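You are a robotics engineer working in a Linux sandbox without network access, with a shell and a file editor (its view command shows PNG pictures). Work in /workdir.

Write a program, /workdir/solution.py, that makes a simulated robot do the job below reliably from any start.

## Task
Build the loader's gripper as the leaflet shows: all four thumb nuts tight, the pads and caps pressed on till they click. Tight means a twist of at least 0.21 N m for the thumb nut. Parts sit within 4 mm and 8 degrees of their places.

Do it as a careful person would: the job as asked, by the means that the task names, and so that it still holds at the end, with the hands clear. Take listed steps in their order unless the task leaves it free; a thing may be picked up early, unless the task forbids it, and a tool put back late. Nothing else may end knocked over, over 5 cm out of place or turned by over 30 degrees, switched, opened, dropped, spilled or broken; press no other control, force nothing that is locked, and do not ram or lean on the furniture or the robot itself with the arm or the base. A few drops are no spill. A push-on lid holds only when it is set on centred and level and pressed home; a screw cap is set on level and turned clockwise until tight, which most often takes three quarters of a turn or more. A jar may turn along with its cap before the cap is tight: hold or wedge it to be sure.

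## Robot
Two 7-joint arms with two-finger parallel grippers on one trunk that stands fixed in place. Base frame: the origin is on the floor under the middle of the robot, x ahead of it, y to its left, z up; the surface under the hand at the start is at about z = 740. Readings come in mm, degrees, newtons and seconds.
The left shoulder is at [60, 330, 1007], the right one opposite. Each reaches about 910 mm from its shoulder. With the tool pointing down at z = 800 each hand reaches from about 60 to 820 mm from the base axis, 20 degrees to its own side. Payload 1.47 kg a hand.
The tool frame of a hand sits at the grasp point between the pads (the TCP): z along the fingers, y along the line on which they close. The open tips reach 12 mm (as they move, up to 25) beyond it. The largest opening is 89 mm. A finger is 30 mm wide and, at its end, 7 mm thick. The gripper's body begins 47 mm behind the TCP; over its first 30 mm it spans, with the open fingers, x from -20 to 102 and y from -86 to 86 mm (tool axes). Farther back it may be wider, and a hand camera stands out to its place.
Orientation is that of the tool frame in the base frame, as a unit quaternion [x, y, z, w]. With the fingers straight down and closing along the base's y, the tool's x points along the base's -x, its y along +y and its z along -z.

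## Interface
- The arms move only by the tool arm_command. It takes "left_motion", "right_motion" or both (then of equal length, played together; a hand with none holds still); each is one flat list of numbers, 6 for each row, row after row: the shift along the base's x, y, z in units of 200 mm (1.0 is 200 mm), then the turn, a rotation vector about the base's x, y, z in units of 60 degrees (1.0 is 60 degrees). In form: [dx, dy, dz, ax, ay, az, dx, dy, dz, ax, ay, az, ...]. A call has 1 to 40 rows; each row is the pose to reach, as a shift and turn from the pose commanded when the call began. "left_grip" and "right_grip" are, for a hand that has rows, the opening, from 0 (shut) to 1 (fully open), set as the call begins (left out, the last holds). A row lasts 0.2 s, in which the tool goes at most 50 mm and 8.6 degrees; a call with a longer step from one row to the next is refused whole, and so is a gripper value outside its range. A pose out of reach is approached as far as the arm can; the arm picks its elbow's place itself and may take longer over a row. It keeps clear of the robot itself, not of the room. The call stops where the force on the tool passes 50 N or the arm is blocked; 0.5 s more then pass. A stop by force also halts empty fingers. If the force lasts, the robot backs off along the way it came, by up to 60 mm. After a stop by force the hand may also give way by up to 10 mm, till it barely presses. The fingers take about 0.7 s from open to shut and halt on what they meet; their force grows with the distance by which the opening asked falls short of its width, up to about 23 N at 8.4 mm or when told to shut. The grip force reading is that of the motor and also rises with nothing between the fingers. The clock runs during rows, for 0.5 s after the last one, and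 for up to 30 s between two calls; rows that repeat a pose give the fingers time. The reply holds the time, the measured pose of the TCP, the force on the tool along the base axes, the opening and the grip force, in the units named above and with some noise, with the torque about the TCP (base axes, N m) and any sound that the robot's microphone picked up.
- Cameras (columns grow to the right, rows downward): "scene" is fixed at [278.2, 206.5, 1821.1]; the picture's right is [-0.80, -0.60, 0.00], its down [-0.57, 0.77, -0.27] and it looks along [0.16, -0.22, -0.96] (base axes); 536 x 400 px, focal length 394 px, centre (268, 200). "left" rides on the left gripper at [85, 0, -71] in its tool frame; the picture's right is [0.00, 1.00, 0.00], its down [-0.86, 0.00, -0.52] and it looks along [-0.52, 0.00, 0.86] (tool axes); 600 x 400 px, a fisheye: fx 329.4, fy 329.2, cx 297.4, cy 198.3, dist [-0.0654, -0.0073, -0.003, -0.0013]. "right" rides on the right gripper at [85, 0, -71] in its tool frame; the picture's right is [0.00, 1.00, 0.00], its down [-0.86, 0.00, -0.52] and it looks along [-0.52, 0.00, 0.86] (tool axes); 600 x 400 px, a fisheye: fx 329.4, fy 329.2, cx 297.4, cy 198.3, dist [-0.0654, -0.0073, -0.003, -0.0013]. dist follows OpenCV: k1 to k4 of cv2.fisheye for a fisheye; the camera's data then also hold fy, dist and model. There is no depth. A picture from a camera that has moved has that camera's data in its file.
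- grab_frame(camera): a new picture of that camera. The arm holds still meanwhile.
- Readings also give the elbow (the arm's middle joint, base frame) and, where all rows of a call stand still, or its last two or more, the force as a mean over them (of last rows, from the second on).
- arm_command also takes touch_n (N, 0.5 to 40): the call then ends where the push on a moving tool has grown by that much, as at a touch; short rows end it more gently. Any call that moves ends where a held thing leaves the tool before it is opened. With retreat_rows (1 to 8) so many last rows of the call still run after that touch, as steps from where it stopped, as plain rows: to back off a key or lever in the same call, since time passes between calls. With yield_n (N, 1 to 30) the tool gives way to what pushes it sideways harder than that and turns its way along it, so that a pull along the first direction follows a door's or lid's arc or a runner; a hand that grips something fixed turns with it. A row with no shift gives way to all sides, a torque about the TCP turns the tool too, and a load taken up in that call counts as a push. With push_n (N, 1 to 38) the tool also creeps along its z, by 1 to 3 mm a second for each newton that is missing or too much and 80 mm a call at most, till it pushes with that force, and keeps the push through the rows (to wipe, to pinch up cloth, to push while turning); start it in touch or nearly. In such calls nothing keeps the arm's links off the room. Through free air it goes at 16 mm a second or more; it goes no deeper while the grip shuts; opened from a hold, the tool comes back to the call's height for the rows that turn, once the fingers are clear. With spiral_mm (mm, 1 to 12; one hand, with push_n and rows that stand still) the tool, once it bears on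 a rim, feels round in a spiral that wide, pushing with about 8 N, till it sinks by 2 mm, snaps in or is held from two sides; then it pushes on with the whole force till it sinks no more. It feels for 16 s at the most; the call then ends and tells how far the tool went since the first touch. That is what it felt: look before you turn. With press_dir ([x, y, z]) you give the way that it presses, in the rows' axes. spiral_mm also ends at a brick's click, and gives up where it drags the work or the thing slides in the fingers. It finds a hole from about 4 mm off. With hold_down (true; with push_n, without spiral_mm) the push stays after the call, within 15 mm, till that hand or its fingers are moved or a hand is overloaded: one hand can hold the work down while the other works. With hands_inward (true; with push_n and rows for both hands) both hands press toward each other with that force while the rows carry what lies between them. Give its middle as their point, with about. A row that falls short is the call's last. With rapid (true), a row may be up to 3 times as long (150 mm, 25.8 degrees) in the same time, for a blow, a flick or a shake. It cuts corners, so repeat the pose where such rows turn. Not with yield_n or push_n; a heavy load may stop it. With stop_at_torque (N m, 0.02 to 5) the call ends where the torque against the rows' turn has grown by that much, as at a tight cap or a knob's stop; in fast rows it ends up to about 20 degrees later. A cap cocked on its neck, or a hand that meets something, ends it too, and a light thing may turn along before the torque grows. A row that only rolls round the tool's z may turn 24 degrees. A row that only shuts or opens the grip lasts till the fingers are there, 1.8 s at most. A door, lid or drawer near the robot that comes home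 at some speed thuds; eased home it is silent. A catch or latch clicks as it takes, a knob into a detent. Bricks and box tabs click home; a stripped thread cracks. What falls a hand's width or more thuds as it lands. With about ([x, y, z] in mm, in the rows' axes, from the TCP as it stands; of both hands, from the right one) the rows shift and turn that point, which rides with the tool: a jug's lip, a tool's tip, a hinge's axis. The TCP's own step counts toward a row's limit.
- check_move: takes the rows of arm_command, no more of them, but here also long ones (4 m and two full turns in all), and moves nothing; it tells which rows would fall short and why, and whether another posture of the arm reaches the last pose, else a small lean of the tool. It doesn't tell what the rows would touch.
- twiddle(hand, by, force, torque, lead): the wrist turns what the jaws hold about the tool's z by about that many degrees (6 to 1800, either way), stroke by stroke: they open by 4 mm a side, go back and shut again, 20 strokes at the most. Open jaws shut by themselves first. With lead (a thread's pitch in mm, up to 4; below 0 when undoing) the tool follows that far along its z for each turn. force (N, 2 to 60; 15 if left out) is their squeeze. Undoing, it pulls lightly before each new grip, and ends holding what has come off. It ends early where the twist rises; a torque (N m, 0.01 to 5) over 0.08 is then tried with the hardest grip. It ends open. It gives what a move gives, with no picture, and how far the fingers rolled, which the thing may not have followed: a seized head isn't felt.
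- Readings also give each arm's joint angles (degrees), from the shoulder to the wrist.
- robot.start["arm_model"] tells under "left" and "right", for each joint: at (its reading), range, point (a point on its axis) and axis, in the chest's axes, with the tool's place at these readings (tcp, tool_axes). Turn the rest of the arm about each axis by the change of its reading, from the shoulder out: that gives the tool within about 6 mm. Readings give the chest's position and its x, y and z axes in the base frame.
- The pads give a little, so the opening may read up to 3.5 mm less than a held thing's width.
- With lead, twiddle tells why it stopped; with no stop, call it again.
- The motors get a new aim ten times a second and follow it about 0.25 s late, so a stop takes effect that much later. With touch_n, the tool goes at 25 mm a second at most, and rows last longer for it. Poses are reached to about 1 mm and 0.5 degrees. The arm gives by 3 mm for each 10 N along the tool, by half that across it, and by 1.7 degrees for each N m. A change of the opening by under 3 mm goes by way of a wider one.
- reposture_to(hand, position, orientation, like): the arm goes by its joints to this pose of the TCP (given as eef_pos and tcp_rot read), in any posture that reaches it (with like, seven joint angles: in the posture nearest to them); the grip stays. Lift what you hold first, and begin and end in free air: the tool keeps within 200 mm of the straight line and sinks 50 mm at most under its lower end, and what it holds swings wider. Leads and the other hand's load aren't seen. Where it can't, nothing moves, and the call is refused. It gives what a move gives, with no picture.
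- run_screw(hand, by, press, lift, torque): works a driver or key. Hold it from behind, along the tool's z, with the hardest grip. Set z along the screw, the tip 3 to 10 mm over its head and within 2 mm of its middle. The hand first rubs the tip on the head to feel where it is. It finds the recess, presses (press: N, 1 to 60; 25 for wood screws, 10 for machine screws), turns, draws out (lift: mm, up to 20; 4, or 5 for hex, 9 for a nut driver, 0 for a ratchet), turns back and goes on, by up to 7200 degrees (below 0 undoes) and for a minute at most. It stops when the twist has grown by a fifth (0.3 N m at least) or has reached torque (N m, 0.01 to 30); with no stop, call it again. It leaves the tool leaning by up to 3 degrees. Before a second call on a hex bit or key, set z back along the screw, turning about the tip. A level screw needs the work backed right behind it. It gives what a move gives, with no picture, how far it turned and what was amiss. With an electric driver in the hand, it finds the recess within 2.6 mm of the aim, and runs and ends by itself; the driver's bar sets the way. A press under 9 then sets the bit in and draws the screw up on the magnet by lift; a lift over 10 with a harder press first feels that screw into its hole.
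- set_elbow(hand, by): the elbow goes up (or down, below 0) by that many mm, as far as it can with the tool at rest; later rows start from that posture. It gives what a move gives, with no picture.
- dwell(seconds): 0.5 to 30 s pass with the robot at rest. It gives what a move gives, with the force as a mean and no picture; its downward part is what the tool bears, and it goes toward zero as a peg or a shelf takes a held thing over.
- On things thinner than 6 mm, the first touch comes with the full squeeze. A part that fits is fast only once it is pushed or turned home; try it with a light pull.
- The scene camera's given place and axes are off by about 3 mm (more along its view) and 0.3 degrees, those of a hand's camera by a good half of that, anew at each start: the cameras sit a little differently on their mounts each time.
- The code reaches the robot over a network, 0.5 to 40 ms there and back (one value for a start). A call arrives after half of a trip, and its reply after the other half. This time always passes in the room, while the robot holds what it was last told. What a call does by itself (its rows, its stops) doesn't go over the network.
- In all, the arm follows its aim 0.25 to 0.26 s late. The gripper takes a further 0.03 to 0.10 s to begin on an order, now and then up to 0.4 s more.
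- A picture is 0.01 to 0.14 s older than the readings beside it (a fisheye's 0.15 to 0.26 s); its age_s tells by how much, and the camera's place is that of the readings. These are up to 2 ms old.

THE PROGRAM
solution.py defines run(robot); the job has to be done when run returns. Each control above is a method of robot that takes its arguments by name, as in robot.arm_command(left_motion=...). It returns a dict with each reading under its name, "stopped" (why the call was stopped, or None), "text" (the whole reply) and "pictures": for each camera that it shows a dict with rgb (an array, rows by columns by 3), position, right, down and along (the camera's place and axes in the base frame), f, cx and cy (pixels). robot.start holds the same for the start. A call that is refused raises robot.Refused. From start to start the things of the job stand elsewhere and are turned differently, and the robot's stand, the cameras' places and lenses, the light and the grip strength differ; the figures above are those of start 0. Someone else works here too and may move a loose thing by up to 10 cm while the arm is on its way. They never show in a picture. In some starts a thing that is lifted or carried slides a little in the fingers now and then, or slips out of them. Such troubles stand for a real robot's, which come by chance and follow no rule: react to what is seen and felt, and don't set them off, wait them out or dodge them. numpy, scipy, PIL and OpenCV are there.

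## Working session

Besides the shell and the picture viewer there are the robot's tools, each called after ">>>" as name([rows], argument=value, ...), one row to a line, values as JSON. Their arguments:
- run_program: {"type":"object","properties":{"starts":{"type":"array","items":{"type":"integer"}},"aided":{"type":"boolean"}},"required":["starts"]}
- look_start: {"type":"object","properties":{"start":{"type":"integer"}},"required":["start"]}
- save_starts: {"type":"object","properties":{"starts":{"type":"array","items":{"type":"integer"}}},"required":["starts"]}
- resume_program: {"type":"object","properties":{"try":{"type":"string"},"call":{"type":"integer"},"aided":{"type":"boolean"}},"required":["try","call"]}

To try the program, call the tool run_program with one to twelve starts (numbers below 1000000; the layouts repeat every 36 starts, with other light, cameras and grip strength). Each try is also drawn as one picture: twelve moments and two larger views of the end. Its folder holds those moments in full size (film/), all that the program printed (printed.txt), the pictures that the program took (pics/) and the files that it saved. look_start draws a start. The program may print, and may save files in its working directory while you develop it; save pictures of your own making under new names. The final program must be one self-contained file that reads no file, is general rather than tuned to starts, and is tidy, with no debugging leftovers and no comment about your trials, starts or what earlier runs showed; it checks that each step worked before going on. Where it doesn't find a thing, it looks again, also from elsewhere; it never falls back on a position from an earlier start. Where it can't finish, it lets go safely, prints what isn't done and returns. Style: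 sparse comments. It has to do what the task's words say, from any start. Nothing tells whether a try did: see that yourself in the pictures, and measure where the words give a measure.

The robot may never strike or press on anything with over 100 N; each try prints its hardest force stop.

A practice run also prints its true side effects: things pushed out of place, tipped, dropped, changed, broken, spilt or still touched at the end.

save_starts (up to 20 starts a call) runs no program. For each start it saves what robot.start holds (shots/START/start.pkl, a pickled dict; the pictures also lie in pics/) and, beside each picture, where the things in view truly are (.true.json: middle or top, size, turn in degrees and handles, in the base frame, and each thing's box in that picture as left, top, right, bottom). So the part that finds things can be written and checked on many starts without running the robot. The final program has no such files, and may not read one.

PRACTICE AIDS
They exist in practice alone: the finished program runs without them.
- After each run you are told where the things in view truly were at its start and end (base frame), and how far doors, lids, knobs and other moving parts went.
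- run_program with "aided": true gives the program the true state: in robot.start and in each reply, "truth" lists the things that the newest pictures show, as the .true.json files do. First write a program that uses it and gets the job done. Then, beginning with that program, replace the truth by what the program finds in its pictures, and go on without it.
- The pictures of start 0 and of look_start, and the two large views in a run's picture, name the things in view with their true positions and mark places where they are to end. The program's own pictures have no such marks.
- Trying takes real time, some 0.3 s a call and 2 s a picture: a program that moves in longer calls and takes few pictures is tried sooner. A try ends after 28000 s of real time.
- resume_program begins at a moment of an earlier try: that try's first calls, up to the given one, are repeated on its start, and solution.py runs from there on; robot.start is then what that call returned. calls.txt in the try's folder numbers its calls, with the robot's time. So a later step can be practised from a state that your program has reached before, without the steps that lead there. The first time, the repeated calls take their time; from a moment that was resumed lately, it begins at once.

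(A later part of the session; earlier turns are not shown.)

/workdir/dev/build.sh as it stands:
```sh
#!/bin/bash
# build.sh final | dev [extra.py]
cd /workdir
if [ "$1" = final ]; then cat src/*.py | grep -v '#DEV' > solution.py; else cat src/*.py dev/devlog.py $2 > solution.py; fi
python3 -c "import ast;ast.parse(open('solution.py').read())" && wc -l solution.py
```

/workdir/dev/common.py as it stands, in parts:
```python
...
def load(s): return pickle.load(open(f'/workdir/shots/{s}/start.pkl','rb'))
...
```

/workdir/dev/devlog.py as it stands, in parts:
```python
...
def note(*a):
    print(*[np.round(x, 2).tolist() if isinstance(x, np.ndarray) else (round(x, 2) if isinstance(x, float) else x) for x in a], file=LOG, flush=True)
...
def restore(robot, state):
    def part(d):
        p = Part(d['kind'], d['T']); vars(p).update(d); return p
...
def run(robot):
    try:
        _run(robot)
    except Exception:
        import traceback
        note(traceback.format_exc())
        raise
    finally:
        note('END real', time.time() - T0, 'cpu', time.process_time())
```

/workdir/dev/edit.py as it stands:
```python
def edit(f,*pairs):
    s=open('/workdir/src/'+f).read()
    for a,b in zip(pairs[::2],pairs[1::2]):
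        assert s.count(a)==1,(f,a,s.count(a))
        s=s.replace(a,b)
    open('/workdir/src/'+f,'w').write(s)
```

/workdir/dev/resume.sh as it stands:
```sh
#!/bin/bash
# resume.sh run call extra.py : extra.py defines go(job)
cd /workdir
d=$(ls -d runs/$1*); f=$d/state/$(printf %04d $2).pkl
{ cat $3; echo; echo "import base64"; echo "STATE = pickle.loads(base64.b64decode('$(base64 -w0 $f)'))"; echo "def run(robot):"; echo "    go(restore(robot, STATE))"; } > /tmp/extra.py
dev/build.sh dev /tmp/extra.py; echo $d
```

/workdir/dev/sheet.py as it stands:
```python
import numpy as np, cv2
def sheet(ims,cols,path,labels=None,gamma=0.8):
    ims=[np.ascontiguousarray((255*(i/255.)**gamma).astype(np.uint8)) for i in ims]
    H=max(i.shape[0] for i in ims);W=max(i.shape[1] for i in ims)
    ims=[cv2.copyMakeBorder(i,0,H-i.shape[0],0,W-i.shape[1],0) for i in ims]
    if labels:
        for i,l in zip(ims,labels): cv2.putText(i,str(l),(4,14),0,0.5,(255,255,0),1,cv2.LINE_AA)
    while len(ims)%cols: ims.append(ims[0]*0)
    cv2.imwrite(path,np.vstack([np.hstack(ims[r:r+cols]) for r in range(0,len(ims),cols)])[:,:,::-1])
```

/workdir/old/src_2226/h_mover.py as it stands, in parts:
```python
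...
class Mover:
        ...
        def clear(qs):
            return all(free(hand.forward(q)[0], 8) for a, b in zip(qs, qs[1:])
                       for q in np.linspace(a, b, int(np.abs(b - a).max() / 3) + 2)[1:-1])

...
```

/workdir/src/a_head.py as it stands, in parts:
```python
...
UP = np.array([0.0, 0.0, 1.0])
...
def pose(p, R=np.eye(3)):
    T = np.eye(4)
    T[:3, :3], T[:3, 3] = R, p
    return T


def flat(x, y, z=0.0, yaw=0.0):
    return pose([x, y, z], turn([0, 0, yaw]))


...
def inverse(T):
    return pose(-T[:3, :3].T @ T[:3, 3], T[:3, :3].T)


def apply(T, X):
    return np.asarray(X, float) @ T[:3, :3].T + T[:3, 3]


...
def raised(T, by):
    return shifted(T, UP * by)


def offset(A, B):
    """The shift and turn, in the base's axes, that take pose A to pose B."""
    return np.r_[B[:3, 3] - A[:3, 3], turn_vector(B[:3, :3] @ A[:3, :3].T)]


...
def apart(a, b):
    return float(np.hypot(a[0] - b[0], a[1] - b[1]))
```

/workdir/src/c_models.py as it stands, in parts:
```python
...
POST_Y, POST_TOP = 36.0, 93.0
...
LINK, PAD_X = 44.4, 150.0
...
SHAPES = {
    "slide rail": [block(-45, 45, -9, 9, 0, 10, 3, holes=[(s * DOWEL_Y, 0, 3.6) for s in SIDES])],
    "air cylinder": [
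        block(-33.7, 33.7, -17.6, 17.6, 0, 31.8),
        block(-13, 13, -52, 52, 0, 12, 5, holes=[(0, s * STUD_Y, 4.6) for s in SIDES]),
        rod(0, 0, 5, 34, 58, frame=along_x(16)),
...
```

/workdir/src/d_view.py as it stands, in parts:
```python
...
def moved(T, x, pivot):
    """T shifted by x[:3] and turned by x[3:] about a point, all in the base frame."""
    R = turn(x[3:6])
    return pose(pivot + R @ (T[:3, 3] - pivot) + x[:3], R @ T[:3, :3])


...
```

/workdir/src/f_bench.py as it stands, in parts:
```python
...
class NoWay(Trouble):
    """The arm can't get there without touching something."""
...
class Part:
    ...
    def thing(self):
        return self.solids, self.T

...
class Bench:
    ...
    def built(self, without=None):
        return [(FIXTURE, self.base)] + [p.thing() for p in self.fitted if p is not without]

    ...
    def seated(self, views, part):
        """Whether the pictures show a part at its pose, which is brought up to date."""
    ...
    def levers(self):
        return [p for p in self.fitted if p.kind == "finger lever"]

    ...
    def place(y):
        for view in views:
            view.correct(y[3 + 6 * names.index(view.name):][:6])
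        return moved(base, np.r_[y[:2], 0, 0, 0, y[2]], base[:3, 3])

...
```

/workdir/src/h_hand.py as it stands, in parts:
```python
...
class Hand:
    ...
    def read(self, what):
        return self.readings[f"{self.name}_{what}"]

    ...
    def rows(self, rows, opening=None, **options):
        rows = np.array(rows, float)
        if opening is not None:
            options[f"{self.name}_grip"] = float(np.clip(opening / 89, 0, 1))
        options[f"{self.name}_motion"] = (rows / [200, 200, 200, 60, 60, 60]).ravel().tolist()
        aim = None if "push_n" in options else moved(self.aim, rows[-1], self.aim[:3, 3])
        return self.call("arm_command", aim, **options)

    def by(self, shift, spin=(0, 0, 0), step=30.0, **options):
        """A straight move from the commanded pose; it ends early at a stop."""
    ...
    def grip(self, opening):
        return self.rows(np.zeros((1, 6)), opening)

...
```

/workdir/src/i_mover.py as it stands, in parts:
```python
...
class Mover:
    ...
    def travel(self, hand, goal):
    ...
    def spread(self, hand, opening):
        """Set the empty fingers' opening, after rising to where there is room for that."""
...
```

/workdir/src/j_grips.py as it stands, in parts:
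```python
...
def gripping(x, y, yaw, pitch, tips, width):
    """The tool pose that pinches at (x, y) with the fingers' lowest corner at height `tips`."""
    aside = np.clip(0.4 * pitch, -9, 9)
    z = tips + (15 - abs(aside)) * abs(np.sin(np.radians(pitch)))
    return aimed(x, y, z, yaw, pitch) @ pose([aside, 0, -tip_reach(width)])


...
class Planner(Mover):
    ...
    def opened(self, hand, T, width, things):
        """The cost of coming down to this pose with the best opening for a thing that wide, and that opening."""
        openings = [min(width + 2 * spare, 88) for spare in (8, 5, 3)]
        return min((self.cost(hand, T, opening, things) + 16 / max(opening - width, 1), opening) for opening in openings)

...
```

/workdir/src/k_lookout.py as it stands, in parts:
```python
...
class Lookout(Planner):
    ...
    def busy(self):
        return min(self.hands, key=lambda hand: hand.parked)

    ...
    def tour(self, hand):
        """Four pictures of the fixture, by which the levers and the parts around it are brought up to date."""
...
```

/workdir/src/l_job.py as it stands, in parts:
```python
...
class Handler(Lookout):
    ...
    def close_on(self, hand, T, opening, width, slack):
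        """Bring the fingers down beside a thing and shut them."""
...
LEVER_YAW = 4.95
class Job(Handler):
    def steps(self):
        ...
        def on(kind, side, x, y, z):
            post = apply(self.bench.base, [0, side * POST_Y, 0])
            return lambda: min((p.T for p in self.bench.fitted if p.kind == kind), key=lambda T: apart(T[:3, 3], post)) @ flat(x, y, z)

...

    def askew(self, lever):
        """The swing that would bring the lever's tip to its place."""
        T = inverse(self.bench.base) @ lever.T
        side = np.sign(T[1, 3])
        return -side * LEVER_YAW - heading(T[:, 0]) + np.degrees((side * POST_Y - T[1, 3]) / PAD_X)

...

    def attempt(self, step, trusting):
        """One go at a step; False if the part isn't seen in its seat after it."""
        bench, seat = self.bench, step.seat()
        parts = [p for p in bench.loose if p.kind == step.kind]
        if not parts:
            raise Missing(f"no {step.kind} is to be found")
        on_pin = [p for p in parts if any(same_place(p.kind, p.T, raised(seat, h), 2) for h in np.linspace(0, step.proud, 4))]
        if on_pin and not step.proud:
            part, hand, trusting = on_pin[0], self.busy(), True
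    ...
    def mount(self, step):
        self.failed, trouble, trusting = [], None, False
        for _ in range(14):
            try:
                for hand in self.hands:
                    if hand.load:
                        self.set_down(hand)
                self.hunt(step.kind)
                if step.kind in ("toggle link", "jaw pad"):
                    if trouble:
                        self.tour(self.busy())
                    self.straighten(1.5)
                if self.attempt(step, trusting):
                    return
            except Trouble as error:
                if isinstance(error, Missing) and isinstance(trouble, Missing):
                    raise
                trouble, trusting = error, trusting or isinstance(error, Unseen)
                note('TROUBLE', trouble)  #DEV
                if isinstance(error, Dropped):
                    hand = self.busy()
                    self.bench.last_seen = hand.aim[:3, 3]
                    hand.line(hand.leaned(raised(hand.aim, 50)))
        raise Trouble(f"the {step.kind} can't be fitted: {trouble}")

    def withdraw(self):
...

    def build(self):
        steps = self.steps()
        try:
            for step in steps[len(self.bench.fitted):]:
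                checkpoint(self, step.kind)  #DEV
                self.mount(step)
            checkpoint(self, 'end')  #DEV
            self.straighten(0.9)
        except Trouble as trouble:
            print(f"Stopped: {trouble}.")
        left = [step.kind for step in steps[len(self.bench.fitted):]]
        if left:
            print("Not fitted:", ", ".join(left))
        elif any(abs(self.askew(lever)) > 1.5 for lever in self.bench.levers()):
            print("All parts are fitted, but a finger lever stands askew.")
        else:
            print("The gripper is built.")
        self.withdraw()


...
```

```bash
cd /workdir; cp -r src old/src_021; cd dev; python3 - <<'EOF'
from edit import edit
s = open('../src/l_job.py').read()
a = s.index('    def askew(self, lever):')
b = s.index('    def attempt(self, step, trusting):')
new = '''    def lever_seat(self, lever):
        side = np.sign((inverse(self.bench.base) @ lever.T)[1, 3])
        return self.bench.base @ flat(0, side * POST_Y, 42, -side * LEVER_YAW)

    def askew(self, lever):
        """How far the lever's tip is from its place."""
        return apart(*(apply(T, [PAD_X, 0, 0]) for T in (lever.T, self.lever_seat(lever))))

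    def nudge(self, lever):
        """Take a fitted lever by its long arm and swing it back to its place."""
        seat, options = self.lever_seat(lever), []
        things = [p.thing() for p in self.bench.loose] + [t for t in self.bench.built(lever) if t[0] is not SHAPES["jaw pad"]]
        for hand, x, yaw in product(self.hands, (110, 95, 60, 40), (0, 180)):
            G = gripping(x, 0, yaw, 0, 3, 22)
            cost, opening = self.opened(hand, lever.T @ G, 23, things)
            options.append((cost + self.cost(hand, seat @ G, 30, things) + 2 * hand.parked - x / 20, hand, lever.T @ G, opening))
        cost, hand, T, opening = min(options, key=lambda option: option[0])
        if cost == np.inf:
            raise NoWay("the finger lever can't be reached")
        self.spread(hand, opening)
        self.travel(hand, raised(T, 50))
        self.failed.append(T)
        self.close_on(hand, T, opening, 22, 3)
        self.failed.pop()
        way = offset(lever.T, seat)
        shares = np.linspace(0, 1, min(int(abs(way[5])) + 3, 40))[1:]
        hand.rows([offset(hand.aim, moved(T, way * share, lever.T[:3, 3])) for share in shares], touch_n=8)
        hand.grip(30)
        hand.by(45 * UP, step=15)
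        lever.T = seat

    def straighten(self, limit):
        for lever in 3 * self.bench.levers():
            if self.askew(lever) > limit:
                note('straighten', self.askew(lever))  #DEV
                with suppress(Trouble):
                    self.nudge(lever)
                self.tour(self.busy())

'''
s = s[:a] + new + s[b:]
s = s.replace("self.straighten(1.5)", "self.straighten(4)").replace("self.straighten(0.9)", "self.straighten(2)")
s = s.replace("any(abs(self.askew(lever)) > 1.5 for lever", "any(self.askew(lever) > 3.5 for lever")
open('../src/l_job.py','w').write(s)
EOF
cd ..; cat > /tmp/go.py <<'EOF'
def go(job):
    job.straighten(1.2)
    note('askew', [job.askew(l) for l in job.bench.levers()])
    job.withdraw()
EOF
dev/resume.sh 021_start24 551 /tmp/go.py; tail -3 runs/021_start24/calls.txt; grep -n "^ *55[0-3]\b" runs/021_start24/calls.txt | cut -c1-150
```

```text
2094 solution.py
runs/021_start24
569 1892.1 s reposture_to
570 1892.7 s grab_frame
571 1900.4 s reposture_to
550:550 1859.7 s reposture_to
551:551 1860.2 s grab_frame
552:552 1868.5 s arm_command
553:553 1870.3 s reposture_to
```

>>> resume_program(try="021_start24", call=551)

```text
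start 24: the program ran to its end; ended at 1971 s after 38 calls; force stops 0; side effects: none; picture: runs/022_start24/film.png
truly, at the start (base frame, mm): air cylinder middle [657.0, 363.0, 761.0], turned -47.0 degrees; slide rail middle [335.0, -6.0, 745.0], turned 165.0 degrees; flanged bush middle [423.0, 381.0, 751.0], turned -33.0 degrees; finger lever middle [377.0, 296.0, 755.0], turned 5.0 degrees; toggle link middle [420.0, 151.0, 746.0], turned 85.0 degrees; spacer sleeve middle [661.0, -380.0, 749.0], turned 6.0 degrees; flanged bush middle [345.0, 245.0, 751.0], turned -115.0 degrees; finger lever middle [336.0, -173.0, 755.0], turned -84.0 degrees; toggle link middle [280.0, -235.0, 746.0], turned 88.0 degrees; spacer sleeve middle [303.0, -367.0, 749.0], turned 87.0 degrees; cover plate middle [672.0, -288.0, 745.0], turned -89.0 degrees; jaw pad middle [483.0, -278.0, 751.0], turned -111.0 degrees; port cap middle [483.0, 415.0, 753.0], turned -48.0 degrees; jaw pad middle [662.0, -69.0, 751.0], turned -172.0 degrees; port cap middle [381.0, 203.0, 753.0], turned 148.0 degrees; thumb nut middle [564.0, -289.0, 758.0], turned -139.0 degrees
truly, at the end (base frame, mm): air cylinder middle [524.0, 89.0, 793.0], turned -90.0 degrees; slide rail middle [525.0, -99.0, 777.0], turned -88.0 degrees; flanged bush middle [561.0, -25.0, 783.0], turned -62.0 degrees; finger lever middle [556.0, -83.0, 804.0], turned -95.0 degrees; toggle link middle [550.0, 25.0, 800.0], turned -52.0 degrees; spacer sleeve middle [710.0, 30.0, 749.0], turned -151.0 degrees; flanged bush middle [489.0, -25.0, 783.0], turned -162.0 degrees; finger lever middle [494.0, -84.0, 797.0], turned -85.0 degrees; toggle link middle [499.0, 25.0, 800.0], turned -126.0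 degrees; spacer sleeve middle [489.0, -25.0, 804.0], turned 111.0 degrees; cover plate middle [526.0, -10.0, 816.0], turned -90.0 degrees; jaw pad middle [501.0, -143.0, 760.0], turned 94.0 degrees; port cap middle [524.0, 85.0, 822.0], turned -81.0 degrees; jaw pad middle [524.0, -175.0, 801.0], turned -100.0 degrees; port cap middle [529.0, 144.0, 817.0], turned -9.0 degrees; thumb nut middle [485.0, 110.0, 802.0], turned 106.0 degrees
```

View /workdir/runs/022_start24/film.png

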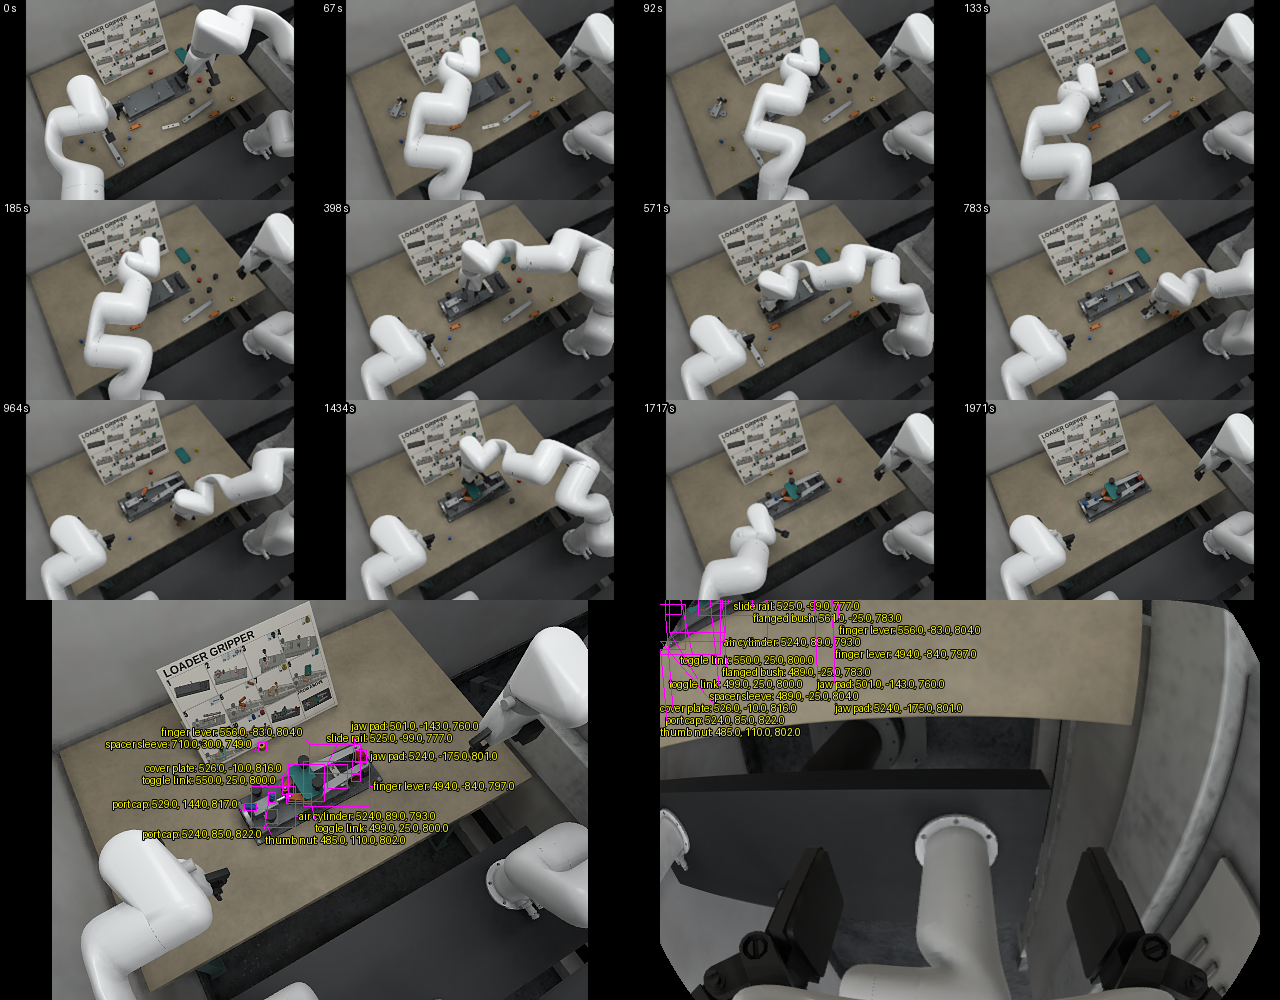

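```bash
cd /workdir; cut -c1-220 runs/022_start24/log.txt | head -70; grep -n "TROUBLE" runs/021_start24/log.txt
```

```text
straighten 3.07
  #552 t=1876.4 r arm_ {'right_grip': 0.44, 'right_motion': ([0.0, 0.0, 0.0, 0.0, 0.0, 0.0], 1)} -> [485.7, 19.9, 905.5] F [-0.2, -0.3, 0.7] M [0.0, 0.0, -0.01] w 38.7 j3/7 [2.5, -104.3]  
  #553 t=1878.2 r repo {} -> [548.9, -133.0, 900.7] F [0.0, 0.1, -0.4] M [0.01, 0.0, -0.01] w 38.7 j3/7 [-0.1, -61.8]  
  #554 t=1879.1 r arm_ {'right_motion': ([0.0, 0.0, -39.9, -0.0, 0.0, 0.0], 2)} -> [549.0, -132.5, 861.1] F [0.0, 0.5, -0.2] M [0.01, -0.01, 0.0] w 38.7 j3/7 [0.1, -61.7]  
  #555 t=1879.8 r arm_ {'right_motion': ([0.0, 0.0, -8.0, 0.0, -0.0, 0.0], 1)} -> [549.2, -132.3, 852.9] F [1.0, 0.0, 0.6] M [0.02, 0.0, -0.01] w 38.7 j3/7 [0.1, -61.7]  
  #556 t=1882.2 r arm_ {'touch_n': 4, 'right_motion': ([0.0, 0.0, -42.0, 0.0, -0.0, 0.0], 9)} -> [548.3, -133.8, 810.0] F [0.5, 0.7, 0.1] M [-0.02, -0.01, -0.05] w 38.7 j3/7 [0.3, -61.7]  
  #557 t=1883.2 r arm_ {'right_grip': 0.0, 'right_motion': ([0.0, 0.0, 0.0, 0.0, 0.0, 0.0], 1)} -> [548.4, -133.9, 810.1] F [-0.1, -0.9, -0.1] M [0.0, -0.03, -0.01] w 20.3 j3/7 [0.3, -61.7]  
  #558 t=1884.4 r arm_ {'touch_n': 8, 'right_motion': ([2.2, -0.8, 0.0, -0.0, 0.0, 1.1], 3)} -> [551.4, -134.1, 809.8] F [-0.8, -1.4, 0.6] M [0.05, 0.07, 0.06] w 20.3 j3/7 [0.6, -63.3]  
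  #559 t=1885.3 r arm_ {'right_grip': 0.34, 'right_motion': ([0.0, 0.0, 0.0, 0.0, 0.0, 0.0], 1)} -> [550.6, -133.7, 810.1] F [0.0, 0.1, -1.5] M [0.02, -0.03, -0.02] w 29.6 j3/7 [0.6, -63.0]  
  #560 t=1886.5 r arm_ {'right_motion': ([0.0, 0.0, 45.0, 0.0, 0.0, 0.0], 3)} -> [550.5, -132.6, 857.0] F [-0.3, 0.3, 0.0] M [-0.02, 0.05, -0.02] w 29.6 j3/7 [1.0, -63.0]  
  #561 t=1887.7 r arm_ {'right_grip': 1.0, 'right_motion': ([0.0, 0.0, 0.0, 0.0, 0.0, 0.0], 1)} -> [550.3, -132.8, 856.6] F [0.4, -0.1, 0.2] M [-0.02, -0.01, -0.01] w 88.7 j3/7 [1.0, -63.0]  
  #562 t=1889.2 r arm_ {'right_motion': ([0.0, 0.0, 20.0, 0.0, 0.0, 0.0], 1)} -> [552.1, -132.5, 875.5] F [-0.2, 0.3, 0.9] M [0.0, -0.03, -0.01] w 88.7 j3/7 [1.1, -63.0]  
  #563 t=1890.7 r repo {} -> [486.0, 20.3, 905.7] F [-0.2, -0.2, -0.1] M [0.02, 0.02, 0.01] w 88.7 j3/7 [2.6, -104.3]  
  #564 look right [485.55, 20.95, 905.18]
  #565 t=1894.1 r repo {} -> [563.9, 19.9, 905.3] F [1.1, 0.2, 1.1] M [0.03, -0.01, 0.02] w 88.7 j3/7 [0.4, -12.2]  
  #566 look right [563.32, 20.43, 905.02]
  #567 t=1897.5 r repo {} -> [563.9, -57.6, 904.8] F [-0.4, -0.1, -0.5] M [0.01, -0.02, 0.03] w 88.7 j3/7 [-0.4, 83.0]  
  #568 look right [563.32, -57.17, 904.63]
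  #569 t=1900.3 r repo {} -> [502.0, -69.3, 905.3] F [0.7, 0.9, -0.5] M [0.01, 0.03, 0.05] w 88.7 j3/7 [-3.1, 149.7]  
  #570 look right [501.39, -68.75, 905.3]
lever [-0.0, 35.55] -6.95 0.44
lever [-0.0, 35.55] -6.95 0.44
lever [-0.86, -36.19] 4.37 0.78
straighten 1.85
  #571 t=1922.2 r arm_ {'right_grip': 0.44, 'right_motion': ([0.0, 0.0, 0.0, 0.0, 0.0, 0.0], 1)} -> [502.0, -69.3, 905.2] F [-0.3, -0.1, 0.5] M [-0.01, 0.01, -0.04] w 39.1 j3/7 [-3.1, 149.6]  
  #572 t=1927.7 r repo {} -> [497.4, -132.6, 860.3] F [-0.3, 1.1, -0.1] M [0.01, 0.01, -0.01] w 39.1 j3/7 [4.8, -69.2]  
  #573 t=1928.4 r arm_ {'right_motion': ([0.0, 0.0, -8.0, -0.0, 0.0, 0.0], 1)} -> [498.1, -133.0, 853.4] F [0.1, -0.1, -0.2] M [-0.02, 0.03, -0.04] w 39.1 j3/7 [0.0, -70.1]  
  #574 t=1930.7 r arm_ {'touch_n': 4, 'right_motion': ([0.0, 0.0, -42.0, 0.0, -0.0, -0.0], 9)} -> [497.2, -133.0, 810.4] F [-0.5, -1.1, -1.0] M [-0.02, 0.01, 0.02] w 39.1 j3/7 [0.2, -69.9]  
  #575 t=1931.6 r arm_ {'right_grip': 0.0, 'right_motion': ([0.0, 0.0, 0.0, 0.0, 0.0, 0.0], 1)} -> [497.2, -133.0, 810.4] F [0.4, -0.1, 0.7] M [-0.01, -0.01, -0.02] w 20.8 j3/7 [0.2, -69.9]  
  #576 t=1932.5 r arm_ {'touch_n': 8, 'right_motion': ([1.3, -0.8, 0.0, -0.0, -0.0, 0.6], 2)} -> [498.8, -133.2, 810.3] F [-1.7, -1.8, 2.5] M [0.01, 0.06, 0.11] w 20.8 j3/7 [0.3, -70.8]  
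  #577 t=1933.8 r arm_ {'right_grip': 0.34, 'right_motion': ([0.0, 0.0, 0.0, 0.0, 0.0, 0.0], 1)} -> [498.8, -133.3, 810.3] F [-0.7, 0.3, 0.5] M [0.02, 0.01, 0.01] w 29.9 j3/7 [0.3, -70.7]  
  #578 t=1935.0 r arm_ {'right_motion': ([0.0, 0.0, 45.0, 0.0, 0.0, 0.0], 3)} -> [499.5, -133.9, 856.1] F [-0.1, 0.3, -0.3] M [0.0, 0.05, -0.03] w 29.9 j3/7 [0.6, -70.9]  
  #579 t=1936.3 r arm_ {'right_grip': 1.0, 'right_motion': ([0.0, 0.0, 0.0, 0.0, 0.0, 0.0], 1)} -> [499.6, -133.8, 856.0] F [-0.4, 0.3, 0.1] M [0.03, 0.03, 0.0] w 88.9 j3/7 [0.6, -70.9]  
  #580 t=1937.8 r arm_ {'right_motion': ([0.0, 0.0, 20.0, 0.0, 0.0, 0.0], 1)} -> [499.9, -133.5, 876.4] F [0.1, -1.0, 0.0] M [0.03, -0.05, 0.01] w 88.9 j3/7 [0.7, -70.9]  
  #581 t=1939.2 r repo {} -> [485.8, 19.9, 904.7] F [0.6, 0.3, 0.6] M [-0.02, -0.03, -0.01] w 88.9 j3/7 [1.5, -104.6]  
  #582 look right [485.23, 20.9, 904.42]
  #583 t=1942.5 r repo {} -> [563.8, 19.8, 905.0] F [0.2, 0.3, -0.2] M [-0.04, 0.0, 0.01] w 88.9 j3/7 [-0.1, -12.3]  
  #584 look right [563.94, 20.75, 904.39]
  #585 t=1945.9 r repo {} -> [563.6, -57.9, 905.4] F [-0.7, -0.5, 0.6] M [0.05, -0.01, -0.03] w 88.9 j3/7 [-0.9, 82.9]  
  #586 look right [563.01, -57.53, 905.3]
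  #587 t=1948.7 r repo {} -> [502.1, -68.6, 905.2] F [0.0, 0.8, -0.2] M [0.01, -0.03, -0.02] w 88.9 j3/7 [-1.2, 150.1]  
  #588 look right [501.72, -68.08, 905.0]
lever [0.08, 35.86] -1.65 0.44
lever [0.08, 35.86] -1.65 0.44
lever [-0.18, -36.08] 4.92 0.77
askew [0.0, 0.23536499591778648]
  #589 t=1971.4 r repo {} -> [299.3, -330.0, 1060.0] F [0.4, 0.4, -0.8] M [0.0, -0.01, -0.01] w 88.9 j3/7 [0.0, 0.2]  
317:TROUBLE the toggle link slipped out
```

```bash
cd /workdir; cat dev/common.py | head -40; cat > dev/endcheck.py <<'EOF'
import sys, glob, pickle, os, time
src = ''.join(open(f).read() for f in sorted(glob.glob('/workdir/src/*.py')))
os.makedirs('/tmp/ec', exist_ok=True); os.chdir('/tmp/ec')
exec(src + open('/workdir/dev/devlog.py').read())
got = []
def note(*a):
    if a[0] == 'seated': got.append((a[1], a[2], a[-2], a[-1]))
for d in sorted(glob.glob('/workdir/runs/02[01]_*')):
    st = pickle.load(open(sorted(glob.glob(d + '/state/*.pkl'))[-1], 'rb'))
    job = restore(None, st); b = job.bench; got.clear(); t = time.process_time()
    ok = [b.seated(b.pictures, p) for p in b.fitted]
    print(d[-11:], st['tag'], sum(ok), ' '.join(f"{g[0].split()[-1][:4]}{g[2]:.2f}/{g[3]}" + ('' if o else f'!!{np.round(g[1],1)}') for g, o in zip(got, ok) if g[2] < 0.7 or not o), round(time.process_time() - t))
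EOF
python3 dev/endcheck.py
```

```text
import pickle,sys,json,glob,os
for _f in sorted(glob.glob('/workdir/src/[a-z]_*.py')): exec(compile(open(_f).read(),_f,'exec'))
from sheet import sheet
def load(s): return pickle.load(open(f'/workdir/shots/{s}/start.pkl','rb'))
def loadpic(path):
    p=json.load(open(path[:-4]+'.json')); p['rgb']=cv2.imread(path)[:,:,::-1].copy(); return p
def truthpose(t):
    c=t['centre']; n=t['name']; T=flat(c[0],c[1],TABLE,t['yaw'])
    if n=='slide rail': T=T@flat(0,0,0,90)
    if n=='air cylinder': T=T@flat(-21,0)
    if n=='finger lever': T=T@flat(-59.5,0)
    return T
def truths(s,cam=None):
    seen={}
    for f in glob.glob(f'/workdir/shots/{s}/pics/*{cam or ""}.true.json'):
        for t in json.load(open(f))['things']:
            if cam is None or 'box' in t: seen[(t['name'],tuple(t['centre']))]=t
    return list(seen.values())
def draw(v,things,s=2,box=None,col=(0,255,0)):
    im=cv2.resize(v.rgb,None,fx=s,fy=s,interpolation=cv2.INTER_CUBIC); A=[]
    for solids,T in things:
        P,t=v.edges(solids,T); uv=v.project(apply(T,P)); A.append(uv)
        for p in (uv+0.5)*s-0.5: cv2.circle(im,(int(p[0]*16),int(p[1]*16)),10,col,-1,cv2.LINE_AA,4)
    if box:
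        uv=np.vstack(A); a=np.maximum(((uv.min(0)-box)*s).astype(int),0); b=((uv.max(0)+box)*s).astype(int); im=im[a[1]:b[1],a[0]:b[0]]
    return im

QUIET=[True]
def note(*a):
    if not QUIET[0]: print(*[np.round(x,2).tolist() if isinstance(x,np.ndarray) else (round(x,2) if isinstance(x,float) else x) for x in a])
def show(*a): pass
def checkpoint(*a): pass
def log_call(*a): pass
def log_view(*a): pass
def views_of(d):
    out=[]
    for c in ('left','right','scene'):
        v=View(d['pictures'][c],np.zeros(6)); v.name=c; v.table=table_colour(v)
        if c!='scene': v.covers=[(hand_solids(88.5),v.given@inverse(CAMERA))]
        out.append(v)
/020_start0 end 16 cyli0.62/850 bush0.47/11!![-0.1  0.1  0. ] bush0.00/0!![0. 0. 6.] slee0.55/19!![-0.4 -0.7  2.3] 16
020_start11 end 17 cyli0.65/863 bush0.50/10!![0.2 0.  0.2] bush0.63/17 slee0.00/0!![0. 0. 0.] 16
020_start12 end 17 cyli0.58/856 bush0.00/0!![0. 0. 6.] bush0.63/21 slee0.61/23!![-0.  -0.5  2.3] 16
020_start13 end 18 cyli0.64/846 bush0.58/15 bush0.63/17 slee0.52/21!![-0.3 -0.5  2.4] 16
020_start15 end 18 cyli0.60/832 bush0.00/0!![0. 0. 6.] bush0.64/20 16
020_start16 end 19 cyli0.66/886 16
020_start17 end 16 cyli0.58/840 bush0.00/0!![0. 0. 6.] bush0.00/0!![0. 0. 6.] slee0.65/23!![-0.2 -0.7  2.3] 16
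020_start18 end 17 cyli0.61/834 bush0.00/0!![0. 0. 6.] bush0.62/21 slee0.00/0!![0. 0. 0.] 16
020_start19 end 18 cyli0.63/899 bush0.65/18 bush0.00/0!![0. 0. 0.] 16
/020_start4 end 16 cyli0.58/844 bush0.00/0!![0. 0. 6.] bush0.47/15!![0.1 0.1 0. ] slee0.67/22!![-0.2 -0.8  2.3] 16
/020_start7 end 17 cyli0.64/847 bush0.00/0!![0. 0. 6.] bush0.00/0!![0. 0. 6.] 16
/020_start9 end 17 cyli0.62/1078 bush0.36/9!![-0.1 -0.1  5.9] bush0.76/29!![-0.5  0.   5.8] plat0.70/543 17
021_start20 end 17 cyli0.59/856 bush0.00/0!![0. 0. 6.] slee0.55/13!![-0.2  0.3  6.2] 16
021_start21 end 16 cyli0.66/829 bush0.54/16 bush0.00/0!![0. 0. 6.] slee0.00/0!![0. 0. 0.] slee0.00/0!![0. 0. 0.] 16
021_start22 end 16 cyli0.69/848 bush0.00/0!![0. 0. 6.] bush0.00/0!![0. 0. 6.] slee0.62/21!![ 0.5 -0.6  2.4] 16
021_start23 end 17 cyli0.66/902 bush0.39/10!![-0.1  0.3  0.2] slee0.00/0!![0. 0. 0.] 17
021_start24 end 18 cyli0.67/879 bush0.50/19 bush0.00/0!![0. 0. 6.] 16
021_start25 end 17 cyli0.63/852 bush0.00/0!![0. 0. 6.] bush0.64/22!![ 0.2 -0.1  3.3] 16
021_start26 end 19 cyli0.59/866 bush0.50/13 bush0.64/25 16
021_start27 end 16 bush0.00/0!![0. 0. 0.] bush0.70/16 slee0.00/0!![0. 0. 0.] slee0.00/0!![0. 0. 0.] 15
021_start28 end 16 cyli0.64/853 bush0.00/0!![0. 0. 3.] bush0.50/19 slee0.00/0!![0. 0. 0.] slee0.66/21!![ 0.2 -0.7  2. ] 16
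021_start29 end 16 cyli0.66/854 bush0.00/0!![0. 0. 6.] bush0.00/0!![0. 0. 6.] slee0.00/0!![0. 0. 0.] 16
021_start30 end 15 cyli0.66/845 bush0.00/0!![0. 0. 6.] bush0.00/0!![0. 0. 0.] slee0.00/0!![0. 0. 0.] slee0.00/0!![0. 0. 0.] 16
021_start31 end 15 cyli0.61/863 bush0.48/15!![ 0.1 -0.  -0.1] bush0.60/14!![0.  0.  3.2] slee0.65/19!![-0.5 -0.6  2.5] slee0.64/22!![-0.2 -0.7  2.1] 16
```

```bash
cd /workdir/dev; python3 - <<'EOF'
from edit import edit
edit('l_job.py',
'''                self.tour(self.busy())

    def attempt''', '''                self.bench.pictures = self.tour(self.busy())

    def attempt''',
'''    def build(self):
''', '''    def in_place(self, step, part):
        """Whether the last pictures show a part where it belongs; covered ones were checked as they went on."""
        if part.kind == "finger lever":
            return self.bench.seated(self.bench.pictures, part) and self.askew(part) < 3.5
        part.T = pose(step.seat()[:3, 3], part.T[:3, :3])
        return not step.proud or self.bench.seated(self.bench.pictures, part)

    def build(self):
''',
'''        left = [step.kind for step in steps[len(self.bench.fitted):]]
        if left:
            print("Not fitted:", ", ".join(left))
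        elif any(self.askew(lever) > 3.5 for lever in self.bench.levers()):
            print("All parts are fitted, but a finger lever stands askew.")
        else:
            print("The gripper is built.")
        self.withdraw()
''', '''        finally:
            self.withdraw()
        left = [step.kind for step in steps[len(self.bench.fitted):]]
        if left:
            print("Not fitted:", ", ".join(left))
        elif amiss := [part.kind for step, part in zip(steps, self.bench.fitted) if not self.in_place(step, part)]:
            print("Fitted, but not seen in place at the end:", ", ".join(amiss))
        else:
            print("The gripper is built.")
''',
'''            for step in steps[len(self.bench.fitted):]:
                checkpoint''', '''            for step in steps:
                if steps.index(step) < len(self.bench.fitted): continue  #DEV
                checkpoint''')
EOF
cd ..; python3 --version; cat > dev/endcheck.py <<'EOF'
import sys, glob, pickle, os, time
src = ''.join(open(f).read() for f in sorted(glob.glob('/workdir/src/*.py')))
os.makedirs('/tmp/ec', exist_ok=True); os.chdir('/tmp/ec')
exec(src + open('/workdir/dev/devlog.py').read())
for d in sorted(glob.glob('/workdir/runs/02[01]_*')):
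    st = pickle.load(open(sorted(glob.glob(d + '/state/*.pkl'))[-1], 'rb'))
    job = restore(None, st); b = job.bench
    print(d[-11:], [round(job.askew(l), 1) for l in b.levers()], [p.kind for s, p in zip(job.steps(), b.fitted) if not job.in_place(s, p)], [round(job.askew(l), 1) for l in b.levers()])
EOF
python3 dev/endcheck.py
```

```text
Python 3.13.15
/020_start0 [1.0, 0.6] [] [1.2, 1.1]
020_start11 [2.1, 3.6] ['finger lever'] [2.2, 3.6]
020_start12 [1.4, 0.1] [] [1.3, 0.3]
020_start13 [1.0, 1.0] [] [1.0, 1.1]
020_start15 [0.9, 0.7] [] [0.9, 0.5]
020_start16 [1.0, 1.9] [] [1.8, 1.9]
020_start17 [1.5, 2.0] [] [1.5, 1.9]
020_start18 [0.8, 1.7] [] [0.9, 1.9]
020_start19 [1.3, 2.8] [] [1.4, 2.7]
/020_start4 [0.9, 0.7] [] [1.2, 0.7]
/020_start7 [0.6, 1.6] [] [0.6, 1.4]
/020_start9 [2.2, 2.4] [] [2.1, 2.4]
021_start20 [0.7, 1.6] [] [0.7, 1.5]
021_start21 [1.5, 0.8] [] [1.6, 1.1]
021_start22 [0.4, 1.0] [] [0.6, 1.0]
021_start23 [1.1, 3.8] ['finger lever'] [0.5, 3.7]
021_start24 [3.1, 2.6] [] [3.0, 2.6]
021_start25 [1.3, 1.9] [] [1.3, 1.9]
021_start26 [2.2, 1.5] [] [2.3, 1.5]
021_start27 [0.7, 0.4] [] [1.3, 0.7]
021_start28 [1.9, 2.0] [] [1.7, 2.0]
021_start29 [0.5, 0.6] [] [0.5, 0.9]
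021_start30 [0.6, 0.3] [] [0.7, 0.5]
021_start31 [0.2, 3.7] ['finger lever'] [0.3, 3.6]
```

```bash
cd /workdir; dev/build.sh dev
```

```text
2094 solution.py
```

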